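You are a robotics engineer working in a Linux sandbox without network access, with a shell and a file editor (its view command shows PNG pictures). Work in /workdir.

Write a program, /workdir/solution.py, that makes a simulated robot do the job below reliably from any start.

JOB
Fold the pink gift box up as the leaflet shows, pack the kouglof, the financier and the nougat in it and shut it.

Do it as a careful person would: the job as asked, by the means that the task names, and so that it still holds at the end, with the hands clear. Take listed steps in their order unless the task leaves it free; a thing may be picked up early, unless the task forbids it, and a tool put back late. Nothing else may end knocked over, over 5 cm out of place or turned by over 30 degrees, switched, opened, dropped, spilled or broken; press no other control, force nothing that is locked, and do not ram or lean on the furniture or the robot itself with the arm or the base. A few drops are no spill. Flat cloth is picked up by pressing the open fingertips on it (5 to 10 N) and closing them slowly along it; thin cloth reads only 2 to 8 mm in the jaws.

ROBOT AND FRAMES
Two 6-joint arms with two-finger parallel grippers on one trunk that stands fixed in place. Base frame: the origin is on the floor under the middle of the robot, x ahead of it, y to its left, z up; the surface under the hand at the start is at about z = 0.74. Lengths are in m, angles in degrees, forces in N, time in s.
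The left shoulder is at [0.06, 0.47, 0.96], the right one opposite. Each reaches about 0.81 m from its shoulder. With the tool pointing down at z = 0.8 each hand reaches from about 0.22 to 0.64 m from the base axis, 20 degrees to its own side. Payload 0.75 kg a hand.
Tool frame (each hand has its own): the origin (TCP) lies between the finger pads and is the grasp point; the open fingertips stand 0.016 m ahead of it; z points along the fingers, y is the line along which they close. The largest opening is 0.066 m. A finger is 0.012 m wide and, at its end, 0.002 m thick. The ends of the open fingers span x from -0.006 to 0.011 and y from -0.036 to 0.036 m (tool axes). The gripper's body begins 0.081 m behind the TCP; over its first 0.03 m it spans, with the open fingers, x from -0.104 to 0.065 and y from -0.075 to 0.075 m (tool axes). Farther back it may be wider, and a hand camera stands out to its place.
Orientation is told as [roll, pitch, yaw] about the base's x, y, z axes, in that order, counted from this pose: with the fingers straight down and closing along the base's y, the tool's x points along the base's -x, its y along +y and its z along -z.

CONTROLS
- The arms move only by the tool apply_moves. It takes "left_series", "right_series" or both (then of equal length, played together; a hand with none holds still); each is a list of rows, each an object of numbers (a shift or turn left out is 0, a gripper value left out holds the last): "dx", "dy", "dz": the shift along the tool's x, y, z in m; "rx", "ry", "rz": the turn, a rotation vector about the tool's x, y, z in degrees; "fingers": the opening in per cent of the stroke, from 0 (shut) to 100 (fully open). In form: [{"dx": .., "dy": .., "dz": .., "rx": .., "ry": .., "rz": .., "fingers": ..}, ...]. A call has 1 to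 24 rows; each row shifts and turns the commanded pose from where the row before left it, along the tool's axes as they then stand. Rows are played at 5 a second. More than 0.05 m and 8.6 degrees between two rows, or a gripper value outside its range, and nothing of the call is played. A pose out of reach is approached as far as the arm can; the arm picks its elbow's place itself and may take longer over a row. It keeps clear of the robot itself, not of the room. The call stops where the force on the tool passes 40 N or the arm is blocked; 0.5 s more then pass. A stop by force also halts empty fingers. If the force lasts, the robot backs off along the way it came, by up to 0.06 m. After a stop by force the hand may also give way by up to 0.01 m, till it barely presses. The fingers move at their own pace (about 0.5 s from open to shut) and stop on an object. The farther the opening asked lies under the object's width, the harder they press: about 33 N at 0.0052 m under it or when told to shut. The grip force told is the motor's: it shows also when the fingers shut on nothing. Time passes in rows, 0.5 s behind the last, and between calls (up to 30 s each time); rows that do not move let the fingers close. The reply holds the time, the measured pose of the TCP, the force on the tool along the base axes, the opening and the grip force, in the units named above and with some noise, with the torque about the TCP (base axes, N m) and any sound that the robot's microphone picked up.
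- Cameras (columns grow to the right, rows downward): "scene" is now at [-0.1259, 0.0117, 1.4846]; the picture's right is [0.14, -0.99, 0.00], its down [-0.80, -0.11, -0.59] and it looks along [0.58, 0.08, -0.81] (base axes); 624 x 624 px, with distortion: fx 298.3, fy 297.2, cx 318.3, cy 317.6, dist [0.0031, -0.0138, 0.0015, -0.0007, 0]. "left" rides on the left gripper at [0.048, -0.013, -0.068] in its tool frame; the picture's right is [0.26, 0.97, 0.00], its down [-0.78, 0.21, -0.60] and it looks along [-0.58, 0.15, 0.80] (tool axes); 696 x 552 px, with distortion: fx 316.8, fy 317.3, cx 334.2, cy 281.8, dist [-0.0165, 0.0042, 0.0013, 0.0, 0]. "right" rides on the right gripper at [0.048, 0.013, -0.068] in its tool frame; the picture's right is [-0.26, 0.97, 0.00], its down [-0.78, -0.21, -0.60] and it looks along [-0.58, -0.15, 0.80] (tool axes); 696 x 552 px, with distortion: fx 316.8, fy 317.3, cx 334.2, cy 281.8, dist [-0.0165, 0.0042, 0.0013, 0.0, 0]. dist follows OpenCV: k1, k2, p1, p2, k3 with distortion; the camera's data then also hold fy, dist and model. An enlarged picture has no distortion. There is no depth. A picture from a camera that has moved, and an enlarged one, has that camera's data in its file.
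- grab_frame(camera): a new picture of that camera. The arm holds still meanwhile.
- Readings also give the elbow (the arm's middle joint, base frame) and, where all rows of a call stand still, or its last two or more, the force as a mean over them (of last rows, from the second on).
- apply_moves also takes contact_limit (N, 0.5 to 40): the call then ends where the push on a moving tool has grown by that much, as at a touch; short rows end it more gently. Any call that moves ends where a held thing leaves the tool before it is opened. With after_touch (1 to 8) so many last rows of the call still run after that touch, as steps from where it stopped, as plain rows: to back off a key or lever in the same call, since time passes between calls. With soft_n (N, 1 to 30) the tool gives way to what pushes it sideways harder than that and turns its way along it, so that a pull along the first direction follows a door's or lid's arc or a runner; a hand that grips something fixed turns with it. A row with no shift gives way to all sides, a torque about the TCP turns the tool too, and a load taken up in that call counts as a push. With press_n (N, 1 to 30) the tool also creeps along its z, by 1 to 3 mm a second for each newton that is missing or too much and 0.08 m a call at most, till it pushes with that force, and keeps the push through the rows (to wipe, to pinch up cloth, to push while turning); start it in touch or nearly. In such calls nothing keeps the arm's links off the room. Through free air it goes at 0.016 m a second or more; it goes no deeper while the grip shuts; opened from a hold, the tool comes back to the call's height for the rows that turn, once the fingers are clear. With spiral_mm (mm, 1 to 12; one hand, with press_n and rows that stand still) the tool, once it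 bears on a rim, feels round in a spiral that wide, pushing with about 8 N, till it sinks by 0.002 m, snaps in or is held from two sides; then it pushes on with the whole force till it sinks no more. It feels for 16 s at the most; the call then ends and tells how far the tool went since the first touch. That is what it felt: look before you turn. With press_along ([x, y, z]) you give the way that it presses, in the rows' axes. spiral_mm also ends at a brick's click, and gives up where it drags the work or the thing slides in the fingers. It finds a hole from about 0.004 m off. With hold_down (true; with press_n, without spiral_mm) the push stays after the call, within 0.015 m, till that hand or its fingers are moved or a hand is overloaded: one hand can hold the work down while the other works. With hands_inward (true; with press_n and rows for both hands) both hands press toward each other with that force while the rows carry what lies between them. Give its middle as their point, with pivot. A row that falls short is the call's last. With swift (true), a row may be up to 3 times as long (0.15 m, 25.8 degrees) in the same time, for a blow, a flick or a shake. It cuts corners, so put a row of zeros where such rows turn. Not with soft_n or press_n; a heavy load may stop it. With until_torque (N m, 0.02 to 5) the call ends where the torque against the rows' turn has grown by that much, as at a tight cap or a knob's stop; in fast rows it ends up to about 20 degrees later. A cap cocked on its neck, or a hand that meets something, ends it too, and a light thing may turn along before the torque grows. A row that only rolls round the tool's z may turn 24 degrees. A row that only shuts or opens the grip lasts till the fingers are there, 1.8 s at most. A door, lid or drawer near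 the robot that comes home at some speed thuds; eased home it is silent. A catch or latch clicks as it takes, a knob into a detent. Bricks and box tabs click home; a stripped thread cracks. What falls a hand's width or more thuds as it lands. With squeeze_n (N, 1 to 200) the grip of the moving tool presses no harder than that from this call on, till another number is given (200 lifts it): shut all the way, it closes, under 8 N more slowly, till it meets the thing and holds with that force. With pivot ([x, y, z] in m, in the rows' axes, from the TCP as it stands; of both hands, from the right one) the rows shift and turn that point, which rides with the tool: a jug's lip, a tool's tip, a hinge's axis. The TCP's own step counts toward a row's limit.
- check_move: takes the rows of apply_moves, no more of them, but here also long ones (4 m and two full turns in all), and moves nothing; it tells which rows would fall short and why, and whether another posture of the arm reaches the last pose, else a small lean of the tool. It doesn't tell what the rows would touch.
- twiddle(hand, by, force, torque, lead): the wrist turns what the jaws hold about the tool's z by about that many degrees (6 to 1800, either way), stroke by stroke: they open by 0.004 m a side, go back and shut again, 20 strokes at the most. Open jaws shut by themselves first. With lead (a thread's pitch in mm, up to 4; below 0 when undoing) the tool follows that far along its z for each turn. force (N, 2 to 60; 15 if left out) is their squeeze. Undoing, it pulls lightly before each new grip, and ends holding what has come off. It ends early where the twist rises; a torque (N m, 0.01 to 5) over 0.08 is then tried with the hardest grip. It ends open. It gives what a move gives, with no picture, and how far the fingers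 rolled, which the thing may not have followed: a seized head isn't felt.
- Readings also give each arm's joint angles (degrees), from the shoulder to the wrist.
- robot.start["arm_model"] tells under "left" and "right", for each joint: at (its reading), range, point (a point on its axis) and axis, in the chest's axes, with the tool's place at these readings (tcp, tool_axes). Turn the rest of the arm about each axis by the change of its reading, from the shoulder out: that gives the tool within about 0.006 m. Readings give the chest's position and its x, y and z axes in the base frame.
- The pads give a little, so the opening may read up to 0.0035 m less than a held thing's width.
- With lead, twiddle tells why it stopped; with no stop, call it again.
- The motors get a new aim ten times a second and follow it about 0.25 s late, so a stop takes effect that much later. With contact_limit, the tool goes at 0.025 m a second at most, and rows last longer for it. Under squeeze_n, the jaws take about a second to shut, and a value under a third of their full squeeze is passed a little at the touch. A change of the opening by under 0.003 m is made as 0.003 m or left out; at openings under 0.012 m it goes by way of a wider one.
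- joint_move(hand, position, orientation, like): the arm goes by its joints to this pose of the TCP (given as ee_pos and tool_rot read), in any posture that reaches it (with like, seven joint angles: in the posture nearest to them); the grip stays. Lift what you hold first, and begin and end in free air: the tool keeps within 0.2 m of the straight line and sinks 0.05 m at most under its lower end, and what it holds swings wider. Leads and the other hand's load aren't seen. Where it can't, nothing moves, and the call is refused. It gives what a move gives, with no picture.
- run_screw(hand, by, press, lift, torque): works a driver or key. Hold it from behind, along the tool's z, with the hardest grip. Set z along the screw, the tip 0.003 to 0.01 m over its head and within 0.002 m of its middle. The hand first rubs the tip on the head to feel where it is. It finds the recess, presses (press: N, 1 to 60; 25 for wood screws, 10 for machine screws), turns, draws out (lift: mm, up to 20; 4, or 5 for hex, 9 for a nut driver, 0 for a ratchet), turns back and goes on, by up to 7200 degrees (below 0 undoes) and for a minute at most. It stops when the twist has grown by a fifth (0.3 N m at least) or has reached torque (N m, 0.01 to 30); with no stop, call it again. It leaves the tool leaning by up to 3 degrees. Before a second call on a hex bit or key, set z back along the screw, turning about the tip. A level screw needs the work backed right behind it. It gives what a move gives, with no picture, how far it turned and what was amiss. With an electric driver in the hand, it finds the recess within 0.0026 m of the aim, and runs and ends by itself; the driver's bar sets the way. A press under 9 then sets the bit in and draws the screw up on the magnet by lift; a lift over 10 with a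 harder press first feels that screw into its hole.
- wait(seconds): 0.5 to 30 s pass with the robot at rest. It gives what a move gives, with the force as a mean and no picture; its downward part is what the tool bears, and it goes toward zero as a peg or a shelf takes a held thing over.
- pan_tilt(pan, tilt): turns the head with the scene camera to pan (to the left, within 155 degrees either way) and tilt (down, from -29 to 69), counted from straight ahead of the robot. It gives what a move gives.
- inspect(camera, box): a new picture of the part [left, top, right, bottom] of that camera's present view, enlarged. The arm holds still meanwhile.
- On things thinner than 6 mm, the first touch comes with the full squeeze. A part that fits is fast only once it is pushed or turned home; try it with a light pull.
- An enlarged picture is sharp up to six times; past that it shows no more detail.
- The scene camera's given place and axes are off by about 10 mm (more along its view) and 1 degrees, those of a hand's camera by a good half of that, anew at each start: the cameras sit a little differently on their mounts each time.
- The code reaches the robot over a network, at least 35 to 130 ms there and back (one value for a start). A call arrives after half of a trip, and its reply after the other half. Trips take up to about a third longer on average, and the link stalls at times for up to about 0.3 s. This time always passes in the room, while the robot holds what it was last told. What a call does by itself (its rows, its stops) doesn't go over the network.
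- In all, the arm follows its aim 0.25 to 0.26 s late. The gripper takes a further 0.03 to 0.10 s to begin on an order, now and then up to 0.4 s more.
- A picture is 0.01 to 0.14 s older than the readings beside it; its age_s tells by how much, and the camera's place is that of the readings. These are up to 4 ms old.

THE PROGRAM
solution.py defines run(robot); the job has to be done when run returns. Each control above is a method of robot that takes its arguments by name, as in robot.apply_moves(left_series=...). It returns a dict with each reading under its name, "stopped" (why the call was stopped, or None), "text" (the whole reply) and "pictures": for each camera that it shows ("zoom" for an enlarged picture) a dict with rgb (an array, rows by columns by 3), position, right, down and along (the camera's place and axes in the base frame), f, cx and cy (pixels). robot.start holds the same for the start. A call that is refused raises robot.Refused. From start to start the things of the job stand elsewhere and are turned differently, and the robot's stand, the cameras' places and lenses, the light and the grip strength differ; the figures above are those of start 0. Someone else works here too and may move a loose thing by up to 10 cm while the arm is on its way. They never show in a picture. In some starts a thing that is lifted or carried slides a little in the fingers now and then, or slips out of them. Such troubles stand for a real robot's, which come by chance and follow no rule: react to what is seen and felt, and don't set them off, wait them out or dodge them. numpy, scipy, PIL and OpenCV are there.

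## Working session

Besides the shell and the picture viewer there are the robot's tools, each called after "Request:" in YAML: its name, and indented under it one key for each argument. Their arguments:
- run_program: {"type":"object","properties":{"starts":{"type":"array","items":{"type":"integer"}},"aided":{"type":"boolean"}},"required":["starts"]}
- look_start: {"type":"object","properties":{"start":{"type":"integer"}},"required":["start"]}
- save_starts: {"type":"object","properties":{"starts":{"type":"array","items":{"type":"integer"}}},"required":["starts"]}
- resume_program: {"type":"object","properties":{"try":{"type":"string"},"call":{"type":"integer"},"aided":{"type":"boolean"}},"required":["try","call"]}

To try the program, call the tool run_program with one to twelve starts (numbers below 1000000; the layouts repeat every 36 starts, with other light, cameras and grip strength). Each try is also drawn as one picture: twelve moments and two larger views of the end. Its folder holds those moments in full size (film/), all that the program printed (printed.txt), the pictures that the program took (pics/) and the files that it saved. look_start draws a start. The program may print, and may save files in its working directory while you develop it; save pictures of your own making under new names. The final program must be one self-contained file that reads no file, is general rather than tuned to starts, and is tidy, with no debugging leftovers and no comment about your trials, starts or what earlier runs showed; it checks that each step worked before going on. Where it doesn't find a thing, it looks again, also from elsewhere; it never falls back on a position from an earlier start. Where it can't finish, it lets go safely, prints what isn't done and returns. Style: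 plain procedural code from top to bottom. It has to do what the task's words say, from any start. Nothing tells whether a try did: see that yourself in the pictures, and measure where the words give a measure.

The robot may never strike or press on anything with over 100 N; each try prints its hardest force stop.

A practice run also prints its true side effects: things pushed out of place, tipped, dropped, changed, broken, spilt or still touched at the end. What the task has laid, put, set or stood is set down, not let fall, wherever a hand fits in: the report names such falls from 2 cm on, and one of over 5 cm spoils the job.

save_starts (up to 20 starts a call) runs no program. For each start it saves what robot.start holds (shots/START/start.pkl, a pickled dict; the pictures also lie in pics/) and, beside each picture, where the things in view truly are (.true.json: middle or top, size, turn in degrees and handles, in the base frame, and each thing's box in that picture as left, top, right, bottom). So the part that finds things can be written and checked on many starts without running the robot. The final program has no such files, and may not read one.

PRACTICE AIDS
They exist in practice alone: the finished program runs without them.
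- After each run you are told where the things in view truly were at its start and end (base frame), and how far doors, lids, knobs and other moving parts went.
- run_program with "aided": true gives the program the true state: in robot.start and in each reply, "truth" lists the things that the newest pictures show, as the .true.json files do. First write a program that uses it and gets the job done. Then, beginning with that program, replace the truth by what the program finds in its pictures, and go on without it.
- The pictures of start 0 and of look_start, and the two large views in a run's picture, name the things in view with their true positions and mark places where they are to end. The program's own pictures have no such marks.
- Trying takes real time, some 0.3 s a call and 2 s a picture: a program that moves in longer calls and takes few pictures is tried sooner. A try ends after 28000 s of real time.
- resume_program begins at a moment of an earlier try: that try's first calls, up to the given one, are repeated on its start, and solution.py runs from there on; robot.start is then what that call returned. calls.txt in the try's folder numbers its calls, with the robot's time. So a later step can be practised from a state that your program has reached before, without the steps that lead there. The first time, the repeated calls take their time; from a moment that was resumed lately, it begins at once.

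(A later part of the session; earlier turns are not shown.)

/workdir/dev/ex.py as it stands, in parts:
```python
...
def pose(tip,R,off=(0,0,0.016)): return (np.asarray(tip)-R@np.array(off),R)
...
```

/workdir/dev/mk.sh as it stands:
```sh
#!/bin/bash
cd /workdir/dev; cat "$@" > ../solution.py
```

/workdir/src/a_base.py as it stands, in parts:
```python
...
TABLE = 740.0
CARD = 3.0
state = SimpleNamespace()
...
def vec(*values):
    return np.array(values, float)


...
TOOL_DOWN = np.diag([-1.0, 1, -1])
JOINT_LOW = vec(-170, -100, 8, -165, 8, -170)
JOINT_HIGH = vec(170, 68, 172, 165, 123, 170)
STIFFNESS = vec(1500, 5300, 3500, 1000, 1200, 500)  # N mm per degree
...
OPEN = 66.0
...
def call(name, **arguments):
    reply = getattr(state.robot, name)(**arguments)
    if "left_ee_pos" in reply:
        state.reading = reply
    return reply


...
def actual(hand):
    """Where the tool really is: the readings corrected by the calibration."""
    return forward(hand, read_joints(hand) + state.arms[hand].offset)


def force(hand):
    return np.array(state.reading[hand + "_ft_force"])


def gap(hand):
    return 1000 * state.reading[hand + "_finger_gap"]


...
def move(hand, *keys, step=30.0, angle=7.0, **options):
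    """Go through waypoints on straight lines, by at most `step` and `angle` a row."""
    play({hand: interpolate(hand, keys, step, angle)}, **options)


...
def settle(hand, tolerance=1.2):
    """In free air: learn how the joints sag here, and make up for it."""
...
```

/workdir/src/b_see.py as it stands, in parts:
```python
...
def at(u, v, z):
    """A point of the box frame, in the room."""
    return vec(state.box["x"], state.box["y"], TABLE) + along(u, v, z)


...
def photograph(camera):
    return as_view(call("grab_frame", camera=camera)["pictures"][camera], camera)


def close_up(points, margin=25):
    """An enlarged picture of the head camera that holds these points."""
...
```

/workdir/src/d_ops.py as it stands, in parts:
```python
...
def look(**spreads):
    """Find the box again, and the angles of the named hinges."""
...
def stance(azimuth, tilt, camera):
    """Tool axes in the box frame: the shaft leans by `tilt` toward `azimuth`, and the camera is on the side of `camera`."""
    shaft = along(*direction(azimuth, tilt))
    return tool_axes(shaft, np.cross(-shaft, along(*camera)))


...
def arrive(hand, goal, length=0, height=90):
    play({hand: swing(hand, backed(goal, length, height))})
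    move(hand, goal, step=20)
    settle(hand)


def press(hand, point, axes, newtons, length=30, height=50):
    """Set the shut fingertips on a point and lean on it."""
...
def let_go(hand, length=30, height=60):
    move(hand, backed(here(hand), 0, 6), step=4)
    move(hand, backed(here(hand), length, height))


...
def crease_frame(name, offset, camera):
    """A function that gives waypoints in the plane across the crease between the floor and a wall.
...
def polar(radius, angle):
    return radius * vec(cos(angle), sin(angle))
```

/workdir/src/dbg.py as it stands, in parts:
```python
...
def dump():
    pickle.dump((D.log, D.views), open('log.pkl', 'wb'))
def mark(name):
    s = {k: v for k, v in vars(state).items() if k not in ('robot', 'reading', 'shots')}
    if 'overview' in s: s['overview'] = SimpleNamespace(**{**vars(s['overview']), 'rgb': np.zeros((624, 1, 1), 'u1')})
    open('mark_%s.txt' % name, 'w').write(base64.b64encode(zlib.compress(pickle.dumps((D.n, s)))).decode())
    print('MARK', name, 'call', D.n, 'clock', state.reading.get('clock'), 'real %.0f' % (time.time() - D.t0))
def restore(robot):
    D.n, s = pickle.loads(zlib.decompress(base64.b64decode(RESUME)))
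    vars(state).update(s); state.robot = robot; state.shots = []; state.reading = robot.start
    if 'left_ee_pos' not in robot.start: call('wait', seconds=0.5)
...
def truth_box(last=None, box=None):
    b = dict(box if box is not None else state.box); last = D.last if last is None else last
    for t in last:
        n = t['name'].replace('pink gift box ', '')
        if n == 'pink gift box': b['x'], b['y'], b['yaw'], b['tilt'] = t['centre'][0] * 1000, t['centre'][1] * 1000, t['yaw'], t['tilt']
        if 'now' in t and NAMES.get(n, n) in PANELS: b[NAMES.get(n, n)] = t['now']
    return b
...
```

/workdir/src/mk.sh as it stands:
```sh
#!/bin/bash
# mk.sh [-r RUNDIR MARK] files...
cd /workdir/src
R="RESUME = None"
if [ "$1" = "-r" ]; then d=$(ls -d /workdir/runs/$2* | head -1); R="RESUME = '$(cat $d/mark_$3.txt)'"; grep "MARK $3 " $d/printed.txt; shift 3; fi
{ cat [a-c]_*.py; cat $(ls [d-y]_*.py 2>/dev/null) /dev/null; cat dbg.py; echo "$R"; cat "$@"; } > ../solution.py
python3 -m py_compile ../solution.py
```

```bash
cd /workdir/src; cat > t4.py <<'EOF'
def slow(hand,name,offset,cam,hinge,width,e,push,panel):
    w=crease_frame(name,offset,cam); edge=hinge+width; down=3
    arrive(hand,w((edge+6,5),e,OPEN,1))
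    move(hand,w((edge+6,-1.5),e,OPEN,1,(0,-down)),step=3)
    move(hand,w((edge,-1.5),e,OPEN,1,(-push-down*0.7,-down)),step=3)
    o=w((0,0),90,0).pose[0]; out=w((1,0),90,0).pose[0]-o; print('e',e,'push',push)
    for i,z in enumerate((None,-1.5,0,1.5,3,5,8,14)):
        if z is not None: move(hand,w((edge,z),e,OPEN,1,(-push,0)))
        p,R=actual(hand); t=p+R[:,1]*np.sign(R[:,1]@out)*gap(hand)/2
        if i==2: photograph(hand)
        close_up([o],40); b=truth_box()
        print('  tip %.1f %.1f F %.1f %.1f a %.1f (%.0f %.0f %.0f)'%((t-o)@out-edge,t[2]-TABLE,force(hand)@out,force(hand)[2],b[panel],b['x'],b['y'],b['yaw']))
    move(hand,w((edge+12,14),e,OPEN,1)); let_go(hand); look()
def run(robot):
    try:
        restore(robot); look()
        slow('left','front',-20,(1,0,0),0,57.3,87,5,'front')
        slow('left','front',-20,(1,0,0),0,57.3,80,5,'front')
    except Trouble as e: print('TROUBLE',e)
    finally: dump()
EOF
./mk.sh -r 023 h1 t4.py
```

```text
MARK h1 call 61 clock 113.0 real 32
```

Request:
resume_program:
  try: "023_start8"
  call: 61
  aided: true

```text
start 8: the program ran to its end; ended at 146 s after 50 calls; force stops 0; side effects: wj parcel is still touched; picture: runs/026_start8/film.png
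truly, at the start (base frame, m): pink gift box middle [0.377, 0.146, 0.741], turned -91.0 degrees; kouglof middle [0.586, -0.151, 0.755], turned 110.0 degrees; pink gift box inside top [0.381, 0.146, 0.743], turned -91.0 degrees; financier middle [0.51, -0.178, 0.753], turned 110.0 degrees; nougat middle [0.435, -0.205, 0.754], turned 110.0 degrees; pink gift box front wall middle [0.297, 0.148, 0.741], turned to 0.0 degrees (shut 90.0, open 0.0); pink gift box right front ear middle [0.295, 0.021, 0.741], turned to -0.0 degrees (shut 90.0, open 0.0); pink gift box back wall middle [0.458, 0.145, 0.741], turned to -0.0 degrees (shut 90.0, open 0.0); pink gift box left front ear middle [0.3, 0.275, 0.741], turned to -0.0 degrees (shut 90.0, open 0.0); pink gift box right outer wall middle [0.374, 0.009, 0.741], turned to -0.0 degrees (shut 90.0, open 0.0); pink gift box right inner wall middle [0.373, -0.055, 0.741], turned to 0.0 degrees (shut 90.0, open 0.0); pink gift box left outer wall middle [0.38, 0.284, 0.741], turned to -0.0 degrees (shut 90.0, open 0.0); pink gift box right wall top middle [0.374, -0.023, 0.741], turned to -0.0 degrees (shut 90.0, open 0.0); pink gift box right back ear middle [0.454, 0.018, 0.741], turned to 0.0 degrees (shut 90.0, open 0.0); pink gift box left wall top middle [0.38, 0.316, 0.741], turned to -0.0 degrees (shut 90.0, open 0.0); pink gift box left back ear middle [0.458, 0.272, 0.741], turned to 0.0 degrees (shut 90.0, open 0.0)
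truly, at the end (base frame, m): pink gift box middle [0.4, 0.13, 0.741], turned -92.0 degrees; pink gift box inside top [0.404, 0.13, 0.743], turned -92.0 degrees; financier middle [0.51, -0.178, 0.753], turned 110.0 degrees; nougat middle [0.435, -0.205, 0.754], turned 110.0 degrees; pink gift box right outer wall middle [0.395, -0.007, 0.742], turned to 0.0 degrees (shut 90.0, open 0.0); pink gift box right back ear middle [0.475, 0.0, 0.742], turned to 0.0 degrees (shut 90.0, open 0.0); pink gift box back wall middle [0.481, 0.127, 0.742], turned to 0.0 degrees (shut 90.0, open 0.0); pink gift box right wall top middle [0.394, -0.04, 0.742], turned to -0.0 degrees (shut 90.0, open 0.0); pink gift box right front ear middle [0.317, 0.005, 0.742], turned to 0.0 degrees (shut 90.0, open 0.0); pink gift box front wall middle [0.32, 0.133, 0.742], turned to 0.5 degrees (shut 90.0, open 0.0); pink gift box right inner wall middle [0.393, -0.071, 0.742], turned to -0.0 degrees (shut 90.0, open 0.0); pink gift box right lid wing middle [0.556, 0.006, 0.742], turned to 0.0 degrees (shut 90.0, open 0.0); pink gift box lid middle [0.559, 0.125, 0.742], turned to -0.0 degrees (shut 90.0, open 0.0); pink gift box left front ear middle [0.325, 0.26, 0.742], turned to 0.0 degrees (shut 90.0, open 0.0); pink gift box left outer wall middle [0.405, 0.267, 0.742], turned to 0.0 degrees (shut 90.0, open 0.0); pink gift box left back ear middle [0.483, 0.255, 0.742], turned to 0.0 degrees (shut 90.0, open 0.0)
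truly, parts that move: pink gift box front wall turns from 90 (shut) to 0 (open) degrees: 0 at the start, 0 to 5.7 on the way, 0.5 at the end; pink gift box right front ear turns from 90 (shut) to 0 (open) degrees: -0 at the start, -0 to -0 on the way, 0 at the end; pink gift box back wall turns from 90 (shut) to 0 (open) degrees: -0 at the start, -0 to -0 on the way, 0 at the end; pink gift box left front ear turns from 90 (shut) to 0 (open) degrees: -0 at the start, -0 to -0 on the way, 0 at the end; pink gift box right outer wall turns from 90 (shut) to 0 (open) degrees: -0 at the start, -0 to -0 on the way, 0 at the end; pink gift box right inner wall turns from 90 (shut) to 0 (open) degrees: 0 at the start, 0 to 0 on the way, -0 at the end; pink gift box left outer wall turns from 90 (shut) to 0 (open) degrees: -0 at the start, -0 to -0 on the way, 0 at the end; pink gift box right wall top turns from 90 (shut) to 0 (open) degrees: -0 at the start, -0 to -0 on the way, -0 at the end
#62 seen (406 133 -91.0) q 0.82 252 | true (399 130 -91.0) 
e 87 push 5
  tip 0.8 -0.3 F 12.2 12.7 a 0.0 (399 130 -91)
  tip -0.5 -0.1 F 4.2 -1.6 a 0.1 (399 130 -91)
  tip -0.5 0.1 F 4.6 -2.2 a 0.3 (399 130 -91)
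  tip -0.4 0.3 F 3.3 -2.2 a 0.5 (399 130 -91)
  tip -0.4 0.7 F 3.1 -3.7 a 1.0 (399 130 -91)
  tip -0.6 2.5 F 2.7 -3.8 a 2.8 (399 130 -92)
  tip -5.2 8.2 F 0.9 -1.4 a 1.0 (399 130 -92)
  tip -6.2 14.8 F 0.2 -1.5 a 1.0 (399 130 -92)
#87 seen (406 133 -91.1) q 0.65 208 | true (399 130 -92.0) 
e 80 push 5
  tip -0.9 0.3 F 9.2 6.7 a 1.0 (399 130 -92)
  tip -0.9 0.2 F 4.9 -0.3 a 1.0 (399 130 -92)
  tip -1.0 0.3 F 4.6 -2.6 a 1.1 (400 130 -92)
  tip -1.0 0.5 F 4.3 -2.4 a 1.2 (400 130 -92)
  tip -1.0 0.7 F 2.7 -3.0 a 1.5 (400 130 -92)
  tip -1.1 2.6 F 3.5 -4.1 a 3.5 (400 130 -92)
  tip -1.2 5.0 F 2.7 -6.1 a 5.7 (400 130 -92)
  tip -5.8 15.3 F 0.4 -2.3 a 0.5 (400 130 -92)
#111 seen (407 133 -91.5) q 0.66 203 | true (400 130 -92.0)
```

```bash
cd /workdir/src; cat > t4.py <<'EOF'
def st(hand,w,panels,tag=''):
    o=w((0,0),90,0).pose[0]; out=w((1,0),90,0).pose[0]-o
    p,R=actual(hand); t=p+R[:,1]*np.sign(R[:,1]@out)*gap(hand)/2
    close_up([o],40); b=truth_box()
    print(' %s tip %.1f %.1f F %.1f %.1f a %s (%.0f %.0f %.0f)'%(tag,(t-o)@out,t[2]-TABLE,force(hand)@out,force(hand)[2],[b[p] for p in panels],b['x'],b['y'],b['yaw']))
def run(robot):
    try:
        restore(robot); let_go('right'); look()
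        press('right',at(35,30,CARD),stance(0,45,(1,0,0)),25); look(); mark('h2')
        hand='left'; w=crease_frame('front',-22,(1,0,0)); e=78; edge=width=57.3; down=3; push=12
        arrive(hand,w((edge+6,5),e,OPEN,1))
        move(hand,w((edge+6,-1.5),e,OPEN,1,(0,-down)),w((edge,-1.5),e,OPEN,1,(-7,-down)),w((edge,-1.5),e,OPEN,1,(-push,0)),step=3); st(hand,w,['front'])
        for a in (6,10,14,20,30):
            move(hand,w(vec(0,-1.5)+polar(width,a),e,OPEN,1,(-np.interp(a,(0,15,30),(push,push,7)),2)),step=2); st(hand,w,['front'],a)
        if truth_box()['front']<10: return
        def path(a):
            depth=np.interp(a,(30,70),(1.5,15))
            tip=polar(57.3,a)-polar(depth,e) if a<e else polar(57.3-depth,a)
            return w(tip+polar(1.5,a-90),e,OPEN,1,polar(np.interp(a,(30,140),(6,9)),a+90))
        for lo,hi in((36,52),(52,72),(72,92),(92,112),(112,132),(132,144),(144,152)):
            move('left',*[path(a) for a in np.arange(lo,hi+1,4)]); st(hand,w,['front'],hi)
        for k in range(2):
            move('left',*[path(a) for a in np.arange(148,80,-8)],w((25,60),e,OPEN,1)); st(hand,w,['front'],'released')
            if k==0:
                move('left',*[path(a) for a in np.arange(80,153,8)]); call('wait',seconds=15); st(hand,w,['front'],'again')
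        let_go('left'); look(); mark('front')
    except Trouble as e: print('TROUBLE',e)
    finally: dump()
EOF
./mk.sh -r 023 h1 t4.py
```

```text
MARK h1 call 61 clock 113.0 real 32
```

Request:
resume_program:
  try: "023_start8"
  call: 61
  aided: true

```text
start 8: the program ran to its end; ended at 140 s after 27 calls; force stops 0; side effects: wj parcel is still touched; picture: runs/027_start8/film.png
truly, at the start (base frame, m): pink gift box middle [0.377, 0.146, 0.741], turned -91.0 degrees; kouglof middle [0.586, -0.151, 0.755], turned 110.0 degrees; pink gift box inside top [0.381, 0.146, 0.743], turned -91.0 degrees; financier middle [0.51, -0.178, 0.753], turned 110.0 degrees; nougat middle [0.435, -0.205, 0.754], turned 110.0 degrees; pink gift box front wall middle [0.297, 0.148, 0.741], turned to 0.0 degrees (shut 90.0, open 0.0); pink gift box right front ear middle [0.295, 0.021, 0.741], turned to -0.0 degrees (shut 90.0, open 0.0); pink gift box back wall middle [0.458, 0.145, 0.741], turned to -0.0 degrees (shut 90.0, open 0.0); pink gift box left front ear middle [0.3, 0.275, 0.741], turned to -0.0 degrees (shut 90.0, open 0.0); pink gift box right outer wall middle [0.374, 0.009, 0.741], turned to -0.0 degrees (shut 90.0, open 0.0); pink gift box right inner wall middle [0.373, -0.055, 0.741], turned to 0.0 degrees (shut 90.0, open 0.0); pink gift box left outer wall middle [0.38, 0.284, 0.741], turned to -0.0 degrees (shut 90.0, open 0.0); pink gift box right wall top middle [0.374, -0.023, 0.741], turned to -0.0 degrees (shut 90.0, open 0.0); pink gift box right back ear middle [0.454, 0.018, 0.741], turned to 0.0 degrees (shut 90.0, open 0.0); pink gift box left wall top middle [0.38, 0.316, 0.741], turned to -0.0 degrees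 (shut 90.0, open 0.0); pink gift box left back ear middle [0.458, 0.272, 0.741], turned to 0.0 degrees (shut 90.0, open 0.0)
truly, at the end (base frame, m): pink gift box middle [0.406, 0.129, 0.741], turned -94.0 degrees; pink gift box inside top [0.41, 0.129, 0.743], turned -94.0 degrees; financier middle [0.51, -0.178, 0.753], turned 110.0 degrees; nougat middle [0.435, -0.205, 0.754], turned 110.0 degrees; pink gift box front wall middle [0.326, 0.135, 0.742], turned to -0.0 degrees (shut 90.0, open 0.0); pink gift box back wall middle [0.486, 0.123, 0.742], turned to 0.0 degrees (shut 90.0, open 0.0); pink gift box right outer wall middle [0.396, -0.008, 0.742], turned to 0.1 degrees (shut 90.0, open 0.0); pink gift box right back ear middle [0.476, -0.004, 0.742], turned to 0.1 degrees (shut 90.0, open 0.0); pink gift box left front ear middle [0.336, 0.262, 0.742], turned to 0.0 degrees (shut 90.0, open 0.0); pink gift box right wall top middle [0.394, -0.04, 0.742], turned to -0.0 degrees (shut 90.0, open 0.0); pink gift box right front ear middle [0.318, 0.008, 0.742], turned to 0.0 degrees (shut 90.0, open 0.0); pink gift box lid middle [0.565, 0.118, 0.742], turned to -0.0 degrees (shut 90.0, open 0.0); pink gift box left outer wall middle [0.416, 0.266, 0.742], turned to 0.1 degrees (shut 90.0, open 0.0); pink gift box right inner wall middle [0.391, -0.072, 0.742], turned to -0.0 degrees (shut 90.0, open 0.0); pink gift box left wall top middle [0.418, 0.298, 0.742], turned to 0.0 degrees (shut 90.0, open 0.0); pink gift box left inner wall middle [0.42, 0.33, 0.742], turned to 0.0 degrees (shut 90.0, open 0.0)
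truly, parts that move: pink gift box front wall turns from 90 (shut) to 0 (open) degrees: 0 at the start, 0 to 7.2 on the way, -0 at the end; pink gift box right front ear turns from 90 (shut) to 0 (open) degrees: -0 at the start, -0 to -0 on the way, 0 at the end; pink gift box back wall turns from 90 (shut) to 0 (open) degrees: -0 at the start, -0 to -0 on the way, 0 at the end; pink gift box left front ear turns from 90 (shut) to 0 (open) degrees: -0 at the start, -0 to -0 on the way, 0 at the end; pink gift box right outer wall turns from 90 (shut) to 0 (open) degrees: -0 at the start, -0 to 0.1 on the way, 0.1 at the end; pink gift box right inner wall turns from 90 (shut) to 0 (open) degrees: 0 at the start, 0 to 0 on the way, -0 at the end; pink gift box left outer wall turns from 90 (shut) to 0 (open) degrees: -0 at the start, -0 to 0.1 on the way, 0.1 at the end; pink gift box right wall top turns from 90 (shut) to 0 (open) degrees: -0 at the start, -0 to -0 on the way, -0 at the end
#64 seen (406 133 -91.0) q 0.86 253 | true (399 130 -91.0) 
#71 seen (406 133 -91.0) q 0.80 267 | true (399 130 -91.0) 
MARK h2 call 71 clock 123.0 real 14
  tip 49.6 0.8 F 9.1 -0.9 a [0.4] (405 129 -94)
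 6 tip 49.4 4.2 F 7.8 -3.7 a [3.6] (405 129 -94)
 10 tip 48.9 7.8 F 7.2 -4.2 a [7.2] (405 129 -94)
 14 tip 32.7 18.8 F -0.1 -1.6 a [-0.0] (406 129 -94)
 20 tip 34.0 24.0 F 0.7 -2.2 a [-0.0] (406 129 -94)
 30 tip 35.6 32.0 F -0.1 -1.5 a [-0.0] (406 129 -94)
```

```bash
cd /workdir/src; cat > t4.py <<'EOF'
def st(hand,w,panels,tag=''):
    o=w((0,0),90,0).pose[0]; out=w((1,0),90,0).pose[0]-o
    p,R=actual(hand); t=p+R[:,1]*np.sign(R[:,1]@out)*gap(hand)/2
    close_up([o],40); b=truth_box()
    print(' %s tip %.1f %.1f F %.1f %.1f g %.1f/%.0fN a %s (%.0f %.0f %.0f)'%(tag,(t-o)@out,t[2]-TABLE,force(hand)@out,force(hand)[2],gap(hand),state.reading[hand+'_finger_force'],[b[p] for p in panels],b['x'],b['y'],b['yaw']))
def share(hand,w):
    a,b=w((0,0),90,0).pose[0],w((1,0),90,0).pose[0]
    return np.array(state.reading[hand+'_moment'])@np.cross(b-a,Z)*1000/33
def scoop(hand,w,hinge,width,panels,lean=45,squeeze=12,down=18,clear=5):
    o=hinge+width+clear-OPEN; e=85
    arrive(hand,w((o+OPEN,6),e,OPEN,1)); m0=share(hand,w)
    move(hand,w((o+OPEN,-1.5),e,OPEN,1,(0,5-down)),step=3)
    while e<91:
        m=share(hand,w)-m0; print('     e %.1f m %.1f Fz %.1f z %.1f'%(e,m,force(hand)[2],actual(hand)[0][2]-TABLE))
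        if m<-0.4*force(hand)[2]: break
        e+=0.5; move(hand,w((o+OPEN,-1.5),e,OPEN,1,(0,5-down)))
    real=width+hinge-o
    move(hand,*[w((o,1.5),e,real-12,-1,(0,3-down),real)]*4,step=2,squeeze_n=squeeze); st(hand,w,panels,'squeezed')
    for lo,hi in((e+3,105),(105,90+lean)):
        move(hand,*[w((o,2),a,real-14,-1,(0,3-down),real-2) for a in np.arange(lo,hi+1,3)]); st(hand,w,panels,hi)
    g=gap(hand)
    move(hand,w((o,2),90+lean,g,-1,(0,0),g),w((o,9),90+lean,OPEN,-1,(0,0),g),squeeze_n=200)
    move(hand,w((o,50),90+lean,OPEN,-1),w((o,70),90,OPEN,-1)); st(hand,w,panels,'off')
def run(robot):
    try:
        restore(robot)
        hand='left'; w=crease_frame('front',-25,(1,0,0)); e=70; edge=width=57.3
        scoop(hand,w,0,57.3,['front']); look(); mark('s1'); a0=state.box['front']
        if a0<10: return
        w=crease_frame('front',-25,(1,0,0))
        move(hand,w((75,50),e,OPEN,1),w((68,4),e,OPEN,1)); settle(hand)
        def path(a):
            depth=np.interp(a,(15,30,70),(10,15,15))
            tip=polar(57.3,a)-polar(depth,e) if a<e else polar(57.3-depth,a)
            return w(tip+polar(1.5,a-90),e,OPEN,1,polar(np.interp(a,(15,30,140),(0,5,8)),max(a,e)+90))
        for lo,hi in((16,32),(32,52),(52,72),(72,92),(92,112),(112,132),(132,144),(144,152)):
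            move('left',*[path(a) for a in np.arange(lo,hi+1,4)],step=5); st(hand,w,['front'],hi)
        for k in range(2):
            move('left',*[path(a) for a in np.arange(148,80,-8)],w((25,50),e,OPEN,1)); st(hand,w,['front'],'released')
            if k==0:
                move('left',*[path(a) for a in np.arange(80,153,8)]); call('wait',seconds=15); st(hand,w,['front'],'again')
        let_go('left'); look(); mark('front')
    except Trouble as e: print('TROUBLE',e)
    finally: dump()
EOF
./mk.sh -r 027 h2 t4.py
```

```text
MARK h2 call 71 clock 123.0 real 14
```

Request:
resume_program:
  try: "027_start8"
  call: 71
  aided: true

```text
start 8: the program ran to its end; ended at 148 s after 21 calls; force stops 0; side effects: wj parcel is still touched; picture: runs/028_start8/film.png
truly, at the start (base frame, m): pink gift box middle [0.377, 0.146, 0.741], turned -91.0 degrees; kouglof middle [0.586, -0.151, 0.755], turned 110.0 degrees; pink gift box inside top [0.381, 0.146, 0.743], turned -91.0 degrees; financier middle [0.51, -0.178, 0.753], turned 110.0 degrees; nougat middle [0.435, -0.205, 0.754], turned 110.0 degrees; pink gift box front wall middle [0.297, 0.148, 0.741], turned to 0.0 degrees (shut 90.0, open 0.0); pink gift box right front ear middle [0.295, 0.021, 0.741], turned to -0.0 degrees (shut 90.0, open 0.0); pink gift box back wall middle [0.458, 0.145, 0.741], turned to -0.0 degrees (shut 90.0, open 0.0); pink gift box left front ear middle [0.3, 0.275, 0.741], turned to -0.0 degrees (shut 90.0, open 0.0); pink gift box right outer wall middle [0.374, 0.009, 0.741], turned to -0.0 degrees (shut 90.0, open 0.0); pink gift box right inner wall middle [0.373, -0.055, 0.741], turned to 0.0 degrees (shut 90.0, open 0.0); pink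 gift box left outer wall middle [0.38, 0.284, 0.741], turned to -0.0 degrees (shut 90.0, open 0.0); pink gift box right wall top middle [0.374, -0.023, 0.741], turned to -0.0 degrees (shut 90.0, open 0.0); pink gift box right back ear middle [0.454, 0.018, 0.741], turned to 0.0 degrees (shut 90.0, open 0.0); pink gift box left wall top middle [0.38, 0.316, 0.741], turned to -0.0 degrees (shut 90.0, open 0.0); pink gift box left back ear middle [0.458, 0.272, 0.741], turned to 0.0 degrees (shut 90.0, open 0.0)
truly, at the end (base frame, m): pink gift box middle [0.399, 0.13, 0.741], turned -92.0 degrees; kouglof middle [0.586, -0.151, 0.755], turned 110.0 degrees; pink gift box inside top [0.403, 0.13, 0.743], turned -92.0 degrees; financier middle [0.51, -0.178, 0.753], turned 110.0 degrees; nougat middle [0.435, -0.205, 0.754], turned 110.0 degrees; pink gift box back wall middle [0.48, 0.128, 0.742], turned to 0.0 degrees (shut 90.0, open 0.0); pink gift box front wall middle [0.319, 0.132, 0.744], turned to 5.1 degrees (shut 90.0, open 0.0); pink gift box right back ear middle [0.475, 0.0, 0.742], turned to 0.0 degrees (shut 90.0, open 0.0); pink gift box right outer wall middle [0.396, -0.008, 0.742], turned to 0.5 degrees (shut 90.0, open 0.0); pink gift box right wall top middle [0.395, -0.04, 0.742], turned to -0.0 degrees (shut 90.0, open 0.0); pink gift box left front ear middle [0.324, 0.259, 0.744], turned to 0.0 degrees (shut 90.0, open 0.0); pink gift box right front ear middle [0.317, 0.004, 0.744], turned to 0.0 degrees (shut 90.0, open 0.0); pink gift box lid middle [0.559, 0.125, 0.742], turned to -0.0 degrees (shut 90.0, open 0.0); pink gift box right lid wing middle [0.556, 0.007, 0.742], turned to 0.0 degrees (shut 90.0, open 0.0); pink gift box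 right inner wall middle [0.394, -0.072, 0.742], turned to -0.0 degrees (shut 90.0, open 0.0); pink gift box left outer wall middle [0.403, 0.267, 0.742], turned to 0.1 degrees (shut 90.0, open 0.0)
truly, parts that move: pink gift box front wall turns from 90 (shut) to 0 (open) degrees: 0 at the start, 0 to 18.5 on the way, 5.1 at the end; pink gift box right front ear turns from 90 (shut) to 0 (open) degrees: -0 at the start, -0 to -0 on the way, 0 at the end; pink gift box back wall turns from 90 (shut) to 0 (open) degrees: -0 at the start, -0 to -0 on the way, 0 at the end; pink gift box left front ear turns from 90 (shut) to 0 (open) degrees: -0 at the start, -0 to -0 on the way, 0 at the end; pink gift box right outer wall turns from 90 (shut) to 0 (open) degrees: -0 at the start, -0 to 0.5 on the way, 0.5 at the end; pink gift box right inner wall turns from 90 (shut) to 0 (open) degrees: 0 at the start, 0 to 0 on the way, -0 at the end; pink gift box left outer wall turns from 90 (shut) to 0 (open) degrees: -0 at the start, -0 to 0.1 on the way, 0.1 at the end; pink gift box right wall top turns from 90 (shut) to 0 (open) degrees: -0 at the start, -0 to -0 on the way, -0 at the end
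     e 85.0 m 21.8 Fz 18.8 z 2.8
     e 85.5 m 11.7 Fz 13.4 z 2.4
     e 86.0 m 12.1 Fz 13.9 z 1.9
     e 86.5 m 12.1 Fz 13.5 z 1.5
     e 87.0 m 13.9 Fz 13.8 z 1.4
     e 87.5 m -15.8 Fz 15.7 z 1.4
 squeezed tip 56.6 0.5 F 4.3 16.9 g 58.2/10N a [0.3] (399 130 -91)
 105 tip 53.9 18.6 F 6.1 17.2 g 57.5/12N a [18.5] (399 130 -91)
 135 tip 32.4 34.7 F 5.3 12.6 g 44.7/0N a [5.1] (399 130 -91)
 off tip 61.1 71.6 F -2.0 -0.8 g 65.9/0N a [5.1] (399 130 -92)
#92 seen (406 133 -91.0) q 0.64 173 | true (399 130 -92.0) front 5
MARK s1 call 92 clock 147.6 real 56
```

```bash
cd /workdir/src; python3 - <<'EOF'
s=open('t4.py').read()
a=s.index('def run')
s=s[:a]+'''def run(robot):
    try:
        restore(robot)
        hand='left'; w=crease_frame('front',-25,(1,0,0)); e=65; width=57.3
        move(hand,w((75,50),e,OPEN,1),w((64,5),e,OPEN,1)); settle(hand)
        move(hand,w((64,-0.7),e,OPEN,1,(0,-1)),w((55,-0.7),e,OPEN,1,(-6,-1)),step=3); st(hand,w,['front'],'in')
        def path(a):
            depth=np.interp(a,(5,20,50),(5,6,15)); el=np.interp(a,(50,90),(65,80))
            tip=polar(57.3,a)-polar(depth,el) if a<el else polar(57.3-depth,a)
            return w(tip+polar(1.5,a-90),el,OPEN,1,polar(np.interp(a,(5,30,140),(7,7,10)),max(a,np.interp(a,(20,50),(50,65)))+90))
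        for lo,hi in((6,18),(18,34),(34,54),(52,72),(72,92),(92,112),(112,132),(132,144),(144,152)):
            move('left',*[path(a) for a in np.arange(lo,hi+1,4)],step=5); st(hand,w,['front'],hi)
            if truth_box()['front']<10: return
        e=80
        for k in range(2):
            move('left',*[path(a) for a in np.arange(148,80,-8)],w((25,50),e,OPEN,1)); st(hand,w,['front'],'released')
            if k==0:
                move('left',*[path(a) for a in np.arange(80,153,8)]); call('wait',seconds=15); st(hand,w,['front'],'again')
        let_go('left'); look(); mark('front')
    except Trouble as e: print('TROUBLE',e)
    finally: dump()
'''
open('t4.py','w').write(s)
EOF
./mk.sh -r 028 s1 t4.py
```

```text
MARK s1 call 92 clock 147.6 real 56
```

Request:
resume_program:
  try: "028_start8"
  call: 92
  aided: true

```text
start 8: the program ran to its end; ended at 148 s after 0 calls; force stops 0; side effects: wj parcel is still touched; picture: runs/029_start8/film.png
truly, at the start (base frame, m): pink gift box middle [0.377, 0.146, 0.741], turned -91.0 degrees; kouglof middle [0.586, -0.151, 0.755], turned 110.0 degrees; pink gift box inside top [0.381, 0.146, 0.743], turned -91.0 degrees; financier middle [0.51, -0.178, 0.753], turned 110.0 degrees; nougat middle [0.435, -0.205, 0.754], turned 110.0 degrees; pink gift box front wall middle [0.297, 0.148, 0.741], turned to 0.0 degrees (shut 90.0, open 0.0); pink gift box right front ear middle [0.295, 0.021, 0.741], turned to -0.0 degrees (shut 90.0, open 0.0); pink gift box back wall middle [0.458, 0.145, 0.741], turned to -0.0 degrees (shut 90.0, open 0.0); pink gift box left front ear middle [0.3, 0.275, 0.741], turned to -0.0 degrees (shut 90.0, open 0.0); pink gift box right outer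 wall middle [0.374, 0.009, 0.741], turned to -0.0 degrees (shut 90.0, open 0.0); pink gift box right inner wall middle [0.373, -0.055, 0.741], turned to 0.0 degrees (shut 90.0, open 0.0); pink gift box left outer wall middle [0.38, 0.284, 0.741], turned to -0.0 degrees (shut 90.0, open 0.0); pink gift box right wall top middle [0.374, -0.023, 0.741], turned to -0.0 degrees (shut 90.0, open 0.0); pink gift box right back ear middle [0.454, 0.018, 0.741], turned to 0.0 degrees (shut 90.0, open 0.0); pink gift box left wall top middle [0.38, 0.316, 0.741], turned to -0.0 degrees (shut 90.0, open 0.0); pink gift box left back ear middle [0.458, 0.272, 0.741], turned to 0.0 degrees (shut 90.0, open 0.0)
truly, at the end (base frame, m): pink gift box middle [0.399, 0.13, 0.741], turned -92.0 degrees; kouglof middle [0.586, -0.151, 0.755], turned 110.0 degrees; pink gift box inside top [0.403, 0.13, 0.743], turned -92.0 degrees; financier middle [0.51, -0.178, 0.753], turned 110.0 degrees; nougat middle [0.435, -0.205, 0.754], turned 110.0 degrees; pink gift box back wall middle [0.48, 0.128, 0.742], turned to 0.0 degrees (shut 90.0, open 0.0); pink gift box front wall middle [0.319, 0.132, 0.744], turned to 5.1 degrees (shut 90.0, open 0.0); pink gift box right back ear middle [0.475, 0.0, 0.742], turned to 0.0 degrees (shut 90.0, open 0.0); pink gift box right outer wall middle [0.396, -0.008, 0.742], turned to 0.5 degrees (shut 90.0, open 0.0); pink gift box right wall top middle [0.395, -0.04, 0.742], turned to -0.0 degrees (shut 90.0, open 0.0); pink gift box left front ear middle [0.324, 0.259, 0.744], turned to 0.0 degrees (shut 90.0, open 0.0); pink gift box right front ear middle [0.317, 0.004, 0.744], turned to 0.0 degrees (shut 90.0, open 0.0); pink gift box lid middle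 [0.559, 0.125, 0.742], turned to -0.0 degrees (shut 90.0, open 0.0); pink gift box right lid wing middle [0.556, 0.007, 0.742], turned to 0.0 degrees (shut 90.0, open 0.0); pink gift box right inner wall middle [0.394, -0.072, 0.742], turned to -0.0 degrees (shut 90.0, open 0.0); pink gift box left outer wall middle [0.403, 0.267, 0.742], turned to 0.1 degrees (shut 90.0, open 0.0)
truly, parts that move: pink gift box front wall turns from 90 (shut) to 0 (open) degrees: 0 at the start, 0 to 18.5 on the way, 5.1 at the end; pink gift box right front ear turns from 90 (shut) to 0 (open) degrees: -0 at the start, -0 to -0 on the way, 0 at the end; pink gift box back wall turns from 90 (shut) to 0 (open) degrees: -0 at the start, -0 to -0 on the way, 0 at the end; pink gift box left front ear turns from 90 (shut) to 0 (open) degrees: -0 at the start, -0 to -0 on the way, 0 at the end; pink gift box right outer wall turns from 90 (shut) to 0 (open) degrees: -0 at the start, -0 to 0.5 on the way, 0.5 at the end; pink gift box right inner wall turns from 90 (shut) to 0 (open) degrees: 0 at the start, 0 to 0 on the way, -0 at the end; pink gift box left outer wall turns from 90 (shut) to 0 (open) degrees: -0 at the start, -0 to 0.1 on the way, 0.1 at the end; pink gift box right wall top turns from 90 (shut) to 0 (open) degrees: -0 at the start, -0 to -0 on the way, -0 at the end
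TROUBLE the left arm does not reach [310. 159. 805.]
```

```bash
cd /workdir/src; python3 - <<'EOF'
s=open('t4.py').read()
s=s.replace("for lo,hi in((e+3,105),(105,90+lean)):","for lo,hi in((e+3,90+lean),):").replace("e=85\n","e=86\n")
a=s.index('def run')
s=s[:a]+'''def run(robot):
    try:
        restore(robot)
        hand='left'; w=crease_frame('front',-25,(1,0,0)); e=78; width=57.3
        scoop(hand,w,0,57.3,['front'],38,18,25); look(); mark('s1'); a0=state.box['front']
        w=crease_frame('front',-25,(1,0,0))
        move(hand,w((68,40),e,OPEN,1),w((64,5),e,OPEN,1)); settle(hand)
        move(hand,w((64,0),e,OPEN,1,(0,-1)),w((54,0),e,OPEN,1,(-7,0)),step=3); st(hand,w,['front'],'in')
        def path(a):
            depth=np.interp(a,(a0,20,50),(a0,max(a0,8),15)); el=e
            tip=polar(57.3,a)-polar(depth,el) if a<el else polar(57.3-depth,a)
            return w(tip+polar(1.5,a-90),el,OPEN,1,polar(np.interp(a,(5,30,140),(9,8,10)),max(a,np.interp(a,(20,50),(65,75)))+90))
        for lo,hi in((a0,34),(34,54),(52,72),(72,92),(92,112),(112,132),(132,144),(144,152)):
            move('left',*[path(a) for a in np.arange(lo,hi+1,4)],step=5); st(hand,w,['front'],hi)
            if truth_box()['front']<10: return
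        for k in range(2):
            move('left',*[path(a) for a in np.arange(148,80,-8)],w((25,50),e,OPEN,1)); st(hand,w,['front'],'released')
            if k==0:
                move('left',*[path(a) for a in np.arange(80,153,8)]); call('wait',seconds=15); st(hand,w,['front'],'again')
        let_go('left'); look(); mark('front')
    except Trouble as e: print('TROUBLE',e)
    finally: dump()
'''
open('t4.py','w').write(s)
EOF
sed -i 's/JOINT_LOW = vec(-170, -100, 8, -165, 8, -170)/JOINT_LOW = vec(-170, -100, 8, -165, 8, -172)/; s/JOINT_HIGH = vec(170, 68, 172, 165, 123, 170)/JOINT_HIGH = vec(170, 68, 172, 165, 123, 172)/' a_base.py
./mk.sh -r 027 h2 t4.py
```

```text
MARK h2 call 71 clock 123.0 real 14
```

Request:
resume_program:
  try: "027_start8"
  call: 71
  aided: true

```text
start 8: the program ran to its end; ended at 137 s after 9 calls; force stops 0; side effects: wj parcel is still touched; wj parcel front is still touched; picture: runs/030_start8/film.png
truly, at the start (base frame, m): pink gift box middle [0.377, 0.146, 0.741], turned -91.0 degrees; kouglof middle [0.586, -0.151, 0.755], turned 110.0 degrees; pink gift box inside top [0.381, 0.146, 0.743], turned -91.0 degrees; financier middle [0.51, -0.178, 0.753], turned 110.0 degrees; nougat middle [0.435, -0.205, 0.754], turned 110.0 degrees; pink gift box front wall middle [0.297, 0.148, 0.741], turned to 0.0 degrees (shut 90.0, open 0.0); pink gift box right front ear middle [0.295, 0.021, 0.741], turned to -0.0 degrees (shut 90.0, open 0.0); pink gift box back wall middle [0.458, 0.145, 0.741], turned to -0.0 degrees (shut 90.0, open 0.0); pink gift box left front ear middle [0.3, 0.275, 0.741], turned to -0.0 degrees (shut 90.0, open 0.0); pink gift box right outer wall middle [0.374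, 0.009, 0.741], turned to -0.0 degrees (shut 90.0, open 0.0); pink gift box right inner wall middle [0.373, -0.055, 0.741], turned to 0.0 degrees (shut 90.0, open 0.0); pink gift box left outer wall middle [0.38, 0.284, 0.741], turned to -0.0 degrees (shut 90.0, open 0.0); pink gift box right wall top middle [0.374, -0.023, 0.741], turned to -0.0 degrees (shut 90.0, open 0.0); pink gift box right back ear middle [0.454, 0.018, 0.741], turned to 0.0 degrees (shut 90.0, open 0.0); pink gift box left wall top middle [0.38, 0.316, 0.741], turned to -0.0 degrees (shut 90.0, open 0.0); pink gift box left back ear middle [0.458, 0.272, 0.741], turned to 0.0 degrees (shut 90.0, open 0.0)
truly, at the end (base frame, m): pink gift box middle [0.399, 0.13, 0.741], turned -91.0 degrees; pink gift box inside top [0.403, 0.13, 0.743], turned -91.0 degrees; financier middle [0.51, -0.178, 0.753], turned 110.0 degrees; nougat middle [0.435, -0.205, 0.754], turned 110.0 degrees; pink gift box front wall middle [0.319, 0.132, 0.744], turned to 5.2 degrees (shut 90.0, open 0.0); pink gift box back wall middle [0.479, 0.128, 0.742], turned to 0.0 degrees (shut 90.0, open 0.0); pink gift box right back ear middle [0.475, 0.0, 0.742], turned to 0.0 degrees (shut 90.0, open 0.0); pink gift box right outer wall middle [0.395, -0.008, 0.742], turned to 0.2 degrees (shut 90.0, open 0.0); pink gift box left front ear middle [0.323, 0.259, 0.744], turned to 0.0 degrees (shut 90.0, open 0.0); pink gift box right wall top middle [0.395, -0.04, 0.742], turned to -0.0 degrees (shut 90.0, open 0.0); pink gift box left outer wall middle [0.402, 0.267, 0.742], turned to 0.1 degrees (shut 90.0, open 0.0); pink gift box right front ear middle [0.317, 0.004, 0.744], turned to 0.0 degrees (shut 90.0, open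 0.0); pink gift box lid middle [0.558, 0.126, 0.742], turned to -0.0 degrees (shut 90.0, open 0.0); pink gift box left wall top middle [0.403, 0.299, 0.742], turned to -0.0 degrees (shut 90.0, open 0.0); pink gift box right inner wall middle [0.394, -0.072, 0.742], turned to -0.0 degrees (shut 90.0, open 0.0); pink gift box left back ear middle [0.481, 0.255, 0.742], turned to 0.0 degrees (shut 90.0, open 0.0)
truly, parts that move: pink gift box front wall turns from 90 (shut) to 0 (open) degrees: 0 at the start, 0 to 5.2 on the way, 5.2 at the end; pink gift box right front ear turns from 90 (shut) to 0 (open) degrees: -0 at the start, -0 to -0 on the way, 0 at the end; pink gift box back wall turns from 90 (shut) to 0 (open) degrees: -0 at the start, -0 to -0 on the way, 0 at the end; pink gift box left front ear turns from 90 (shut) to 0 (open) degrees: -0 at the start, -0 to -0 on the way, 0 at the end; pink gift box right outer wall turns from 90 (shut) to 0 (open) degrees: -0 at the start, -0 to 0.2 on the way, 0.2 at the end; pink gift box right inner wall turns from 90 (shut) to 0 (open) degrees: 0 at the start, 0 to 0 on the way, -0 at the end; pink gift box left outer wall turns from 90 (shut) to 0 (open) degrees: -0 at the start, -0 to 0.1 on the way, 0.1 at the end; pink gift box right wall top turns from 90 (shut) to 0 (open) degrees: -0 at the start, -0 to -0 on the way, -0 at the end
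     e 86.0 m 28.7 Fz 28.8 z 1.7
     e 86.5 m 24.4 Fz 23.7 z 1.4
     e 87.0 m -13.7 Fz 25.1 z 1.2
 squeezed tip 56.4 0.1 F 5.7 25.8 g 55.7/18N a [0.0] (399 130 -91)
TROUBLE a move was stopped: stopped in row 12 (left hand): the held thing left the tool; the commanded pose is now the measured one
```

```bash
cd /workdir/src; python3 - <<'EOF'
s=open('t4.py').read()
s=s.replace("""    for lo,hi in((e+3,90+lean),):
        move(hand,*[w((o,2),a,real-14,-1,(0,3-down),real-2) for a in np.arange(lo,hi+1,3)]); st(hand,w,panels,hi)
""","""    for a in np.arange(96,90+lean+1,4):
        try: move(hand,w((o,2),a,real-14,-1,(0,3-down),real-2),angle=3)
        except Trouble as t: print(t)
        st(hand,w,panels,a)
        if a in(104,112,120): 
            photograph(hand); r=state.reading; print('      el %.1f'%np.degrees(np.arccos(-actual(hand)[1][:,2]@(w((1,0),90,0).pose[0]-w((0,0),90,0).pose[0]))))
        if truth_box()[panels[0]]<a-100: break
""")
a=s.index("        w=crease_frame('front',-25,(1,0,0))\n        move(hand,w((68")
b=s.index("    except Trouble as e: print('TROUBLE',e)")
s=s[:a]+s[b:]
s=s.replace("38,18,25","42,14,20")
open('t5.py','w').write(s)
EOF
./mk.sh -r 027 h2 t5.py
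```

```text
MARK h2 call 71 clock 123.0 real 14
```

Request:
resume_program:
  try: "027_start8"
  call: 71
  aided: true

```text
start 8: the program ran to its end; ended at 152 s after 36 calls; force stops 0; side effects: wj parcel is still touched; picture: runs/031_start8/film.png
truly, at the start (base frame, m): pink gift box middle [0.377, 0.146, 0.741], turned -91.0 degrees; kouglof middle [0.586, -0.151, 0.755], turned 110.0 degrees; pink gift box inside top [0.381, 0.146, 0.743], turned -91.0 degrees; financier middle [0.51, -0.178, 0.753], turned 110.0 degrees; nougat middle [0.435, -0.205, 0.754], turned 110.0 degrees; pink gift box front wall middle [0.297, 0.148, 0.741], turned to 0.0 degrees (shut 90.0, open 0.0); pink gift box right front ear middle [0.295, 0.021, 0.741], turned to -0.0 degrees (shut 90.0, open 0.0); pink gift box back wall middle [0.458, 0.145, 0.741], turned to -0.0 degrees (shut 90.0, open 0.0); pink gift box left front ear middle [0.3, 0.275, 0.741], turned to -0.0 degrees (shut 90.0, open 0.0); pink gift box right outer wall middle [0.374, 0.009, 0.741], turned to -0.0 degrees (shut 90.0, open 0.0); pink gift box right inner wall middle [0.373, -0.055, 0.741], turned to 0.0 degrees (shut 90.0, open 0.0); pink gift box left outer wall middle [0.38, 0.284, 0.741], turned to -0.0 degrees (shut 90.0, open 0.0); pink gift box right wall top middle [0.374, -0.023, 0.741], turned to -0.0 degrees (shut 90.0, open 0.0); pink gift box right back ear middle [0.454, 0.018, 0.741], turned to 0.0 degrees (shut 90.0, open 0.0); pink gift box left wall top middle [0.38, 0.316, 0.741], turned to -0.0 degrees (shut 90.0, open 0.0); pink gift box left back ear middle [0.458, 0.272, 0.741], turned to 0.0 degrees (shut 90.0, open 0.0)
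truly, at the end (base frame, m): pink gift box middle [0.399, 0.13, 0.741], turned -91.0 degrees; kouglof middle [0.586, -0.151, 0.755], turned 110.0 degrees; pink gift box inside top [0.403, 0.13, 0.743], turned -91.0 degrees; financier middle [0.51, -0.178, 0.753], turned 110.0 degrees; nougat middle [0.435, -0.205, 0.754], turned 110.0 degrees; pink gift box back wall middle [0.48, 0.128, 0.741], turned to 0.0 degrees (shut 90.0, open 0.0); pink gift box front wall middle [0.32, 0.132, 0.75], turned to 18.0 degrees (shut 90.0, open 0.0); pink gift box right back ear middle [0.475, 0.0, 0.742], turned to 0.0 degrees (shut 90.0, open 0.0); pink gift box right outer wall middle [0.396, -0.008, 0.742], turned to 0.0 degrees (shut 90.0, open 0.0); pink gift box left front ear middle [0.324, 0.259, 0.75], turned to 0.0 degrees (shut 90.0, open 0.0); pink gift box right wall top middle [0.395, -0.04, 0.742], turned to -0.0 degrees (shut 90.0, open 0.0); pink gift box right front ear middle [0.318, 0.004, 0.75], turned to 0.0 degrees (shut 90.0, open 0.0); pink gift box lid middle [0.558, 0.126, 0.742], turned to 0.0 degrees (shut 90.0, open 0.0); pink gift box right lid wing middle [0.556, 0.008, 0.742], turned to 0.0 degrees (shut 90.0, open 0.0); pink gift box right inner wall middle [0.394, -0.072, 0.742], turned to -0.0 degrees (shut 90.0, open 0.0); pink gift box left outer wall middle [0.402, 0.267, 0.742], turned to 0.0 degrees (shut 90.0, open 0.0)
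truly, parts that move: pink gift box front wall turns from 90 (shut) to 0 (open) degrees: 0 at the start, 0 to 44.3 on the way, 18 at the end; pink gift box right front ear turns from 90 (shut) to 0 (open) degrees: -0 at the start, -0 to -0 on the way, 0 at the end; pink gift box back wall turns from 90 (shut) to 0 (open) degrees: -0 at the start, -0 to -0 on the way, 0 at the end; pink gift box left front ear turns from 90 (shut) to 0 (open) degrees: -0 at the start, -0 to -0 on the way, 0 at the end; pink gift box right outer wall turns from 90 (shut) to 0 (open) degrees: -0 at the start, -0 to -0 on the way, 0 at the end; pink gift box right inner wall turns from 90 (shut) to 0 (open) degrees: 0 at the start, 0 to 0 on the way, -0 at the end; pink gift box left outer wall turns from 90 (shut) to 0 (open) degrees: -0 at the start, -0 to -0 on the way, 0 at the end; pink gift box right wall top turns from 90 (shut) to 0 (open) degrees: -0 at the start, -0 to -0 on the way, -0 at the end
     e 86.0 m 22.1 Fz 22.8 z 1.7
     e 86.5 m 21.4 Fz 19.1 z 1.4
     e 87.0 m -3.7 Fz 20.0 z 1.2
     e 87.5 m -20.7 Fz 19.4 z 1.4
 squeezed tip 56.5 0.5 F 3.4 19.3 g 56.6/11N a [0.4] (399 130 -91)
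 96 tip 56.1 8.9 F 6.2 20.8 g 56.1/13N a [8.9] (399 130 -91)
 100 tip 55.4 12.5 F 5.5 19.9 g 56.0/13N a [12.5] (399 130 -91)
 104 tip 54.4 16.4 F 5.1 20.4 g 55.9/12N a [16.3] (399 130 -91)
      el 104.1
 108 tip 53.4 20.6 F 6.2 20.9 g 55.9/12N a [20.7] (399 130 -91)
 112 tip 51.6 24.5 F 7.2 21.3 g 55.6/13N a [24.8] (399 130 -91)
      el 112.5
 116 tip 49.9 27.9 F 7.7 22.8 g 54.5/13N a [28.1] (399 130 -91)
 120 tip 47.8 31.4 F 7.1 22.7 g 54.5/13N a [32.2] (399 130 -91)
      el 120.1
 124 tip 45.5 34.9 F 6.5 22.7 g 54.5/13N a [36.2] (399 130 -91)
 128 tip 42.9 37.9 F 7.4 23.1 g 54.5/13N a [40.1] (399 130 -91)
 132 tip 40.3 41.2 F 7.8 25.5 g 54.5/13N a [44.3] (399 130 -91)
 off tip 64.3 69.4 F -2.2 -1.3 g 65.7/0N a [18.0] (399 130 -91)
#107 seen (406 133 -90.9) q 0.61 160 | true (399 130 -91.0) front 18
MARK s1 call 107 clock 151.5 real 70
```

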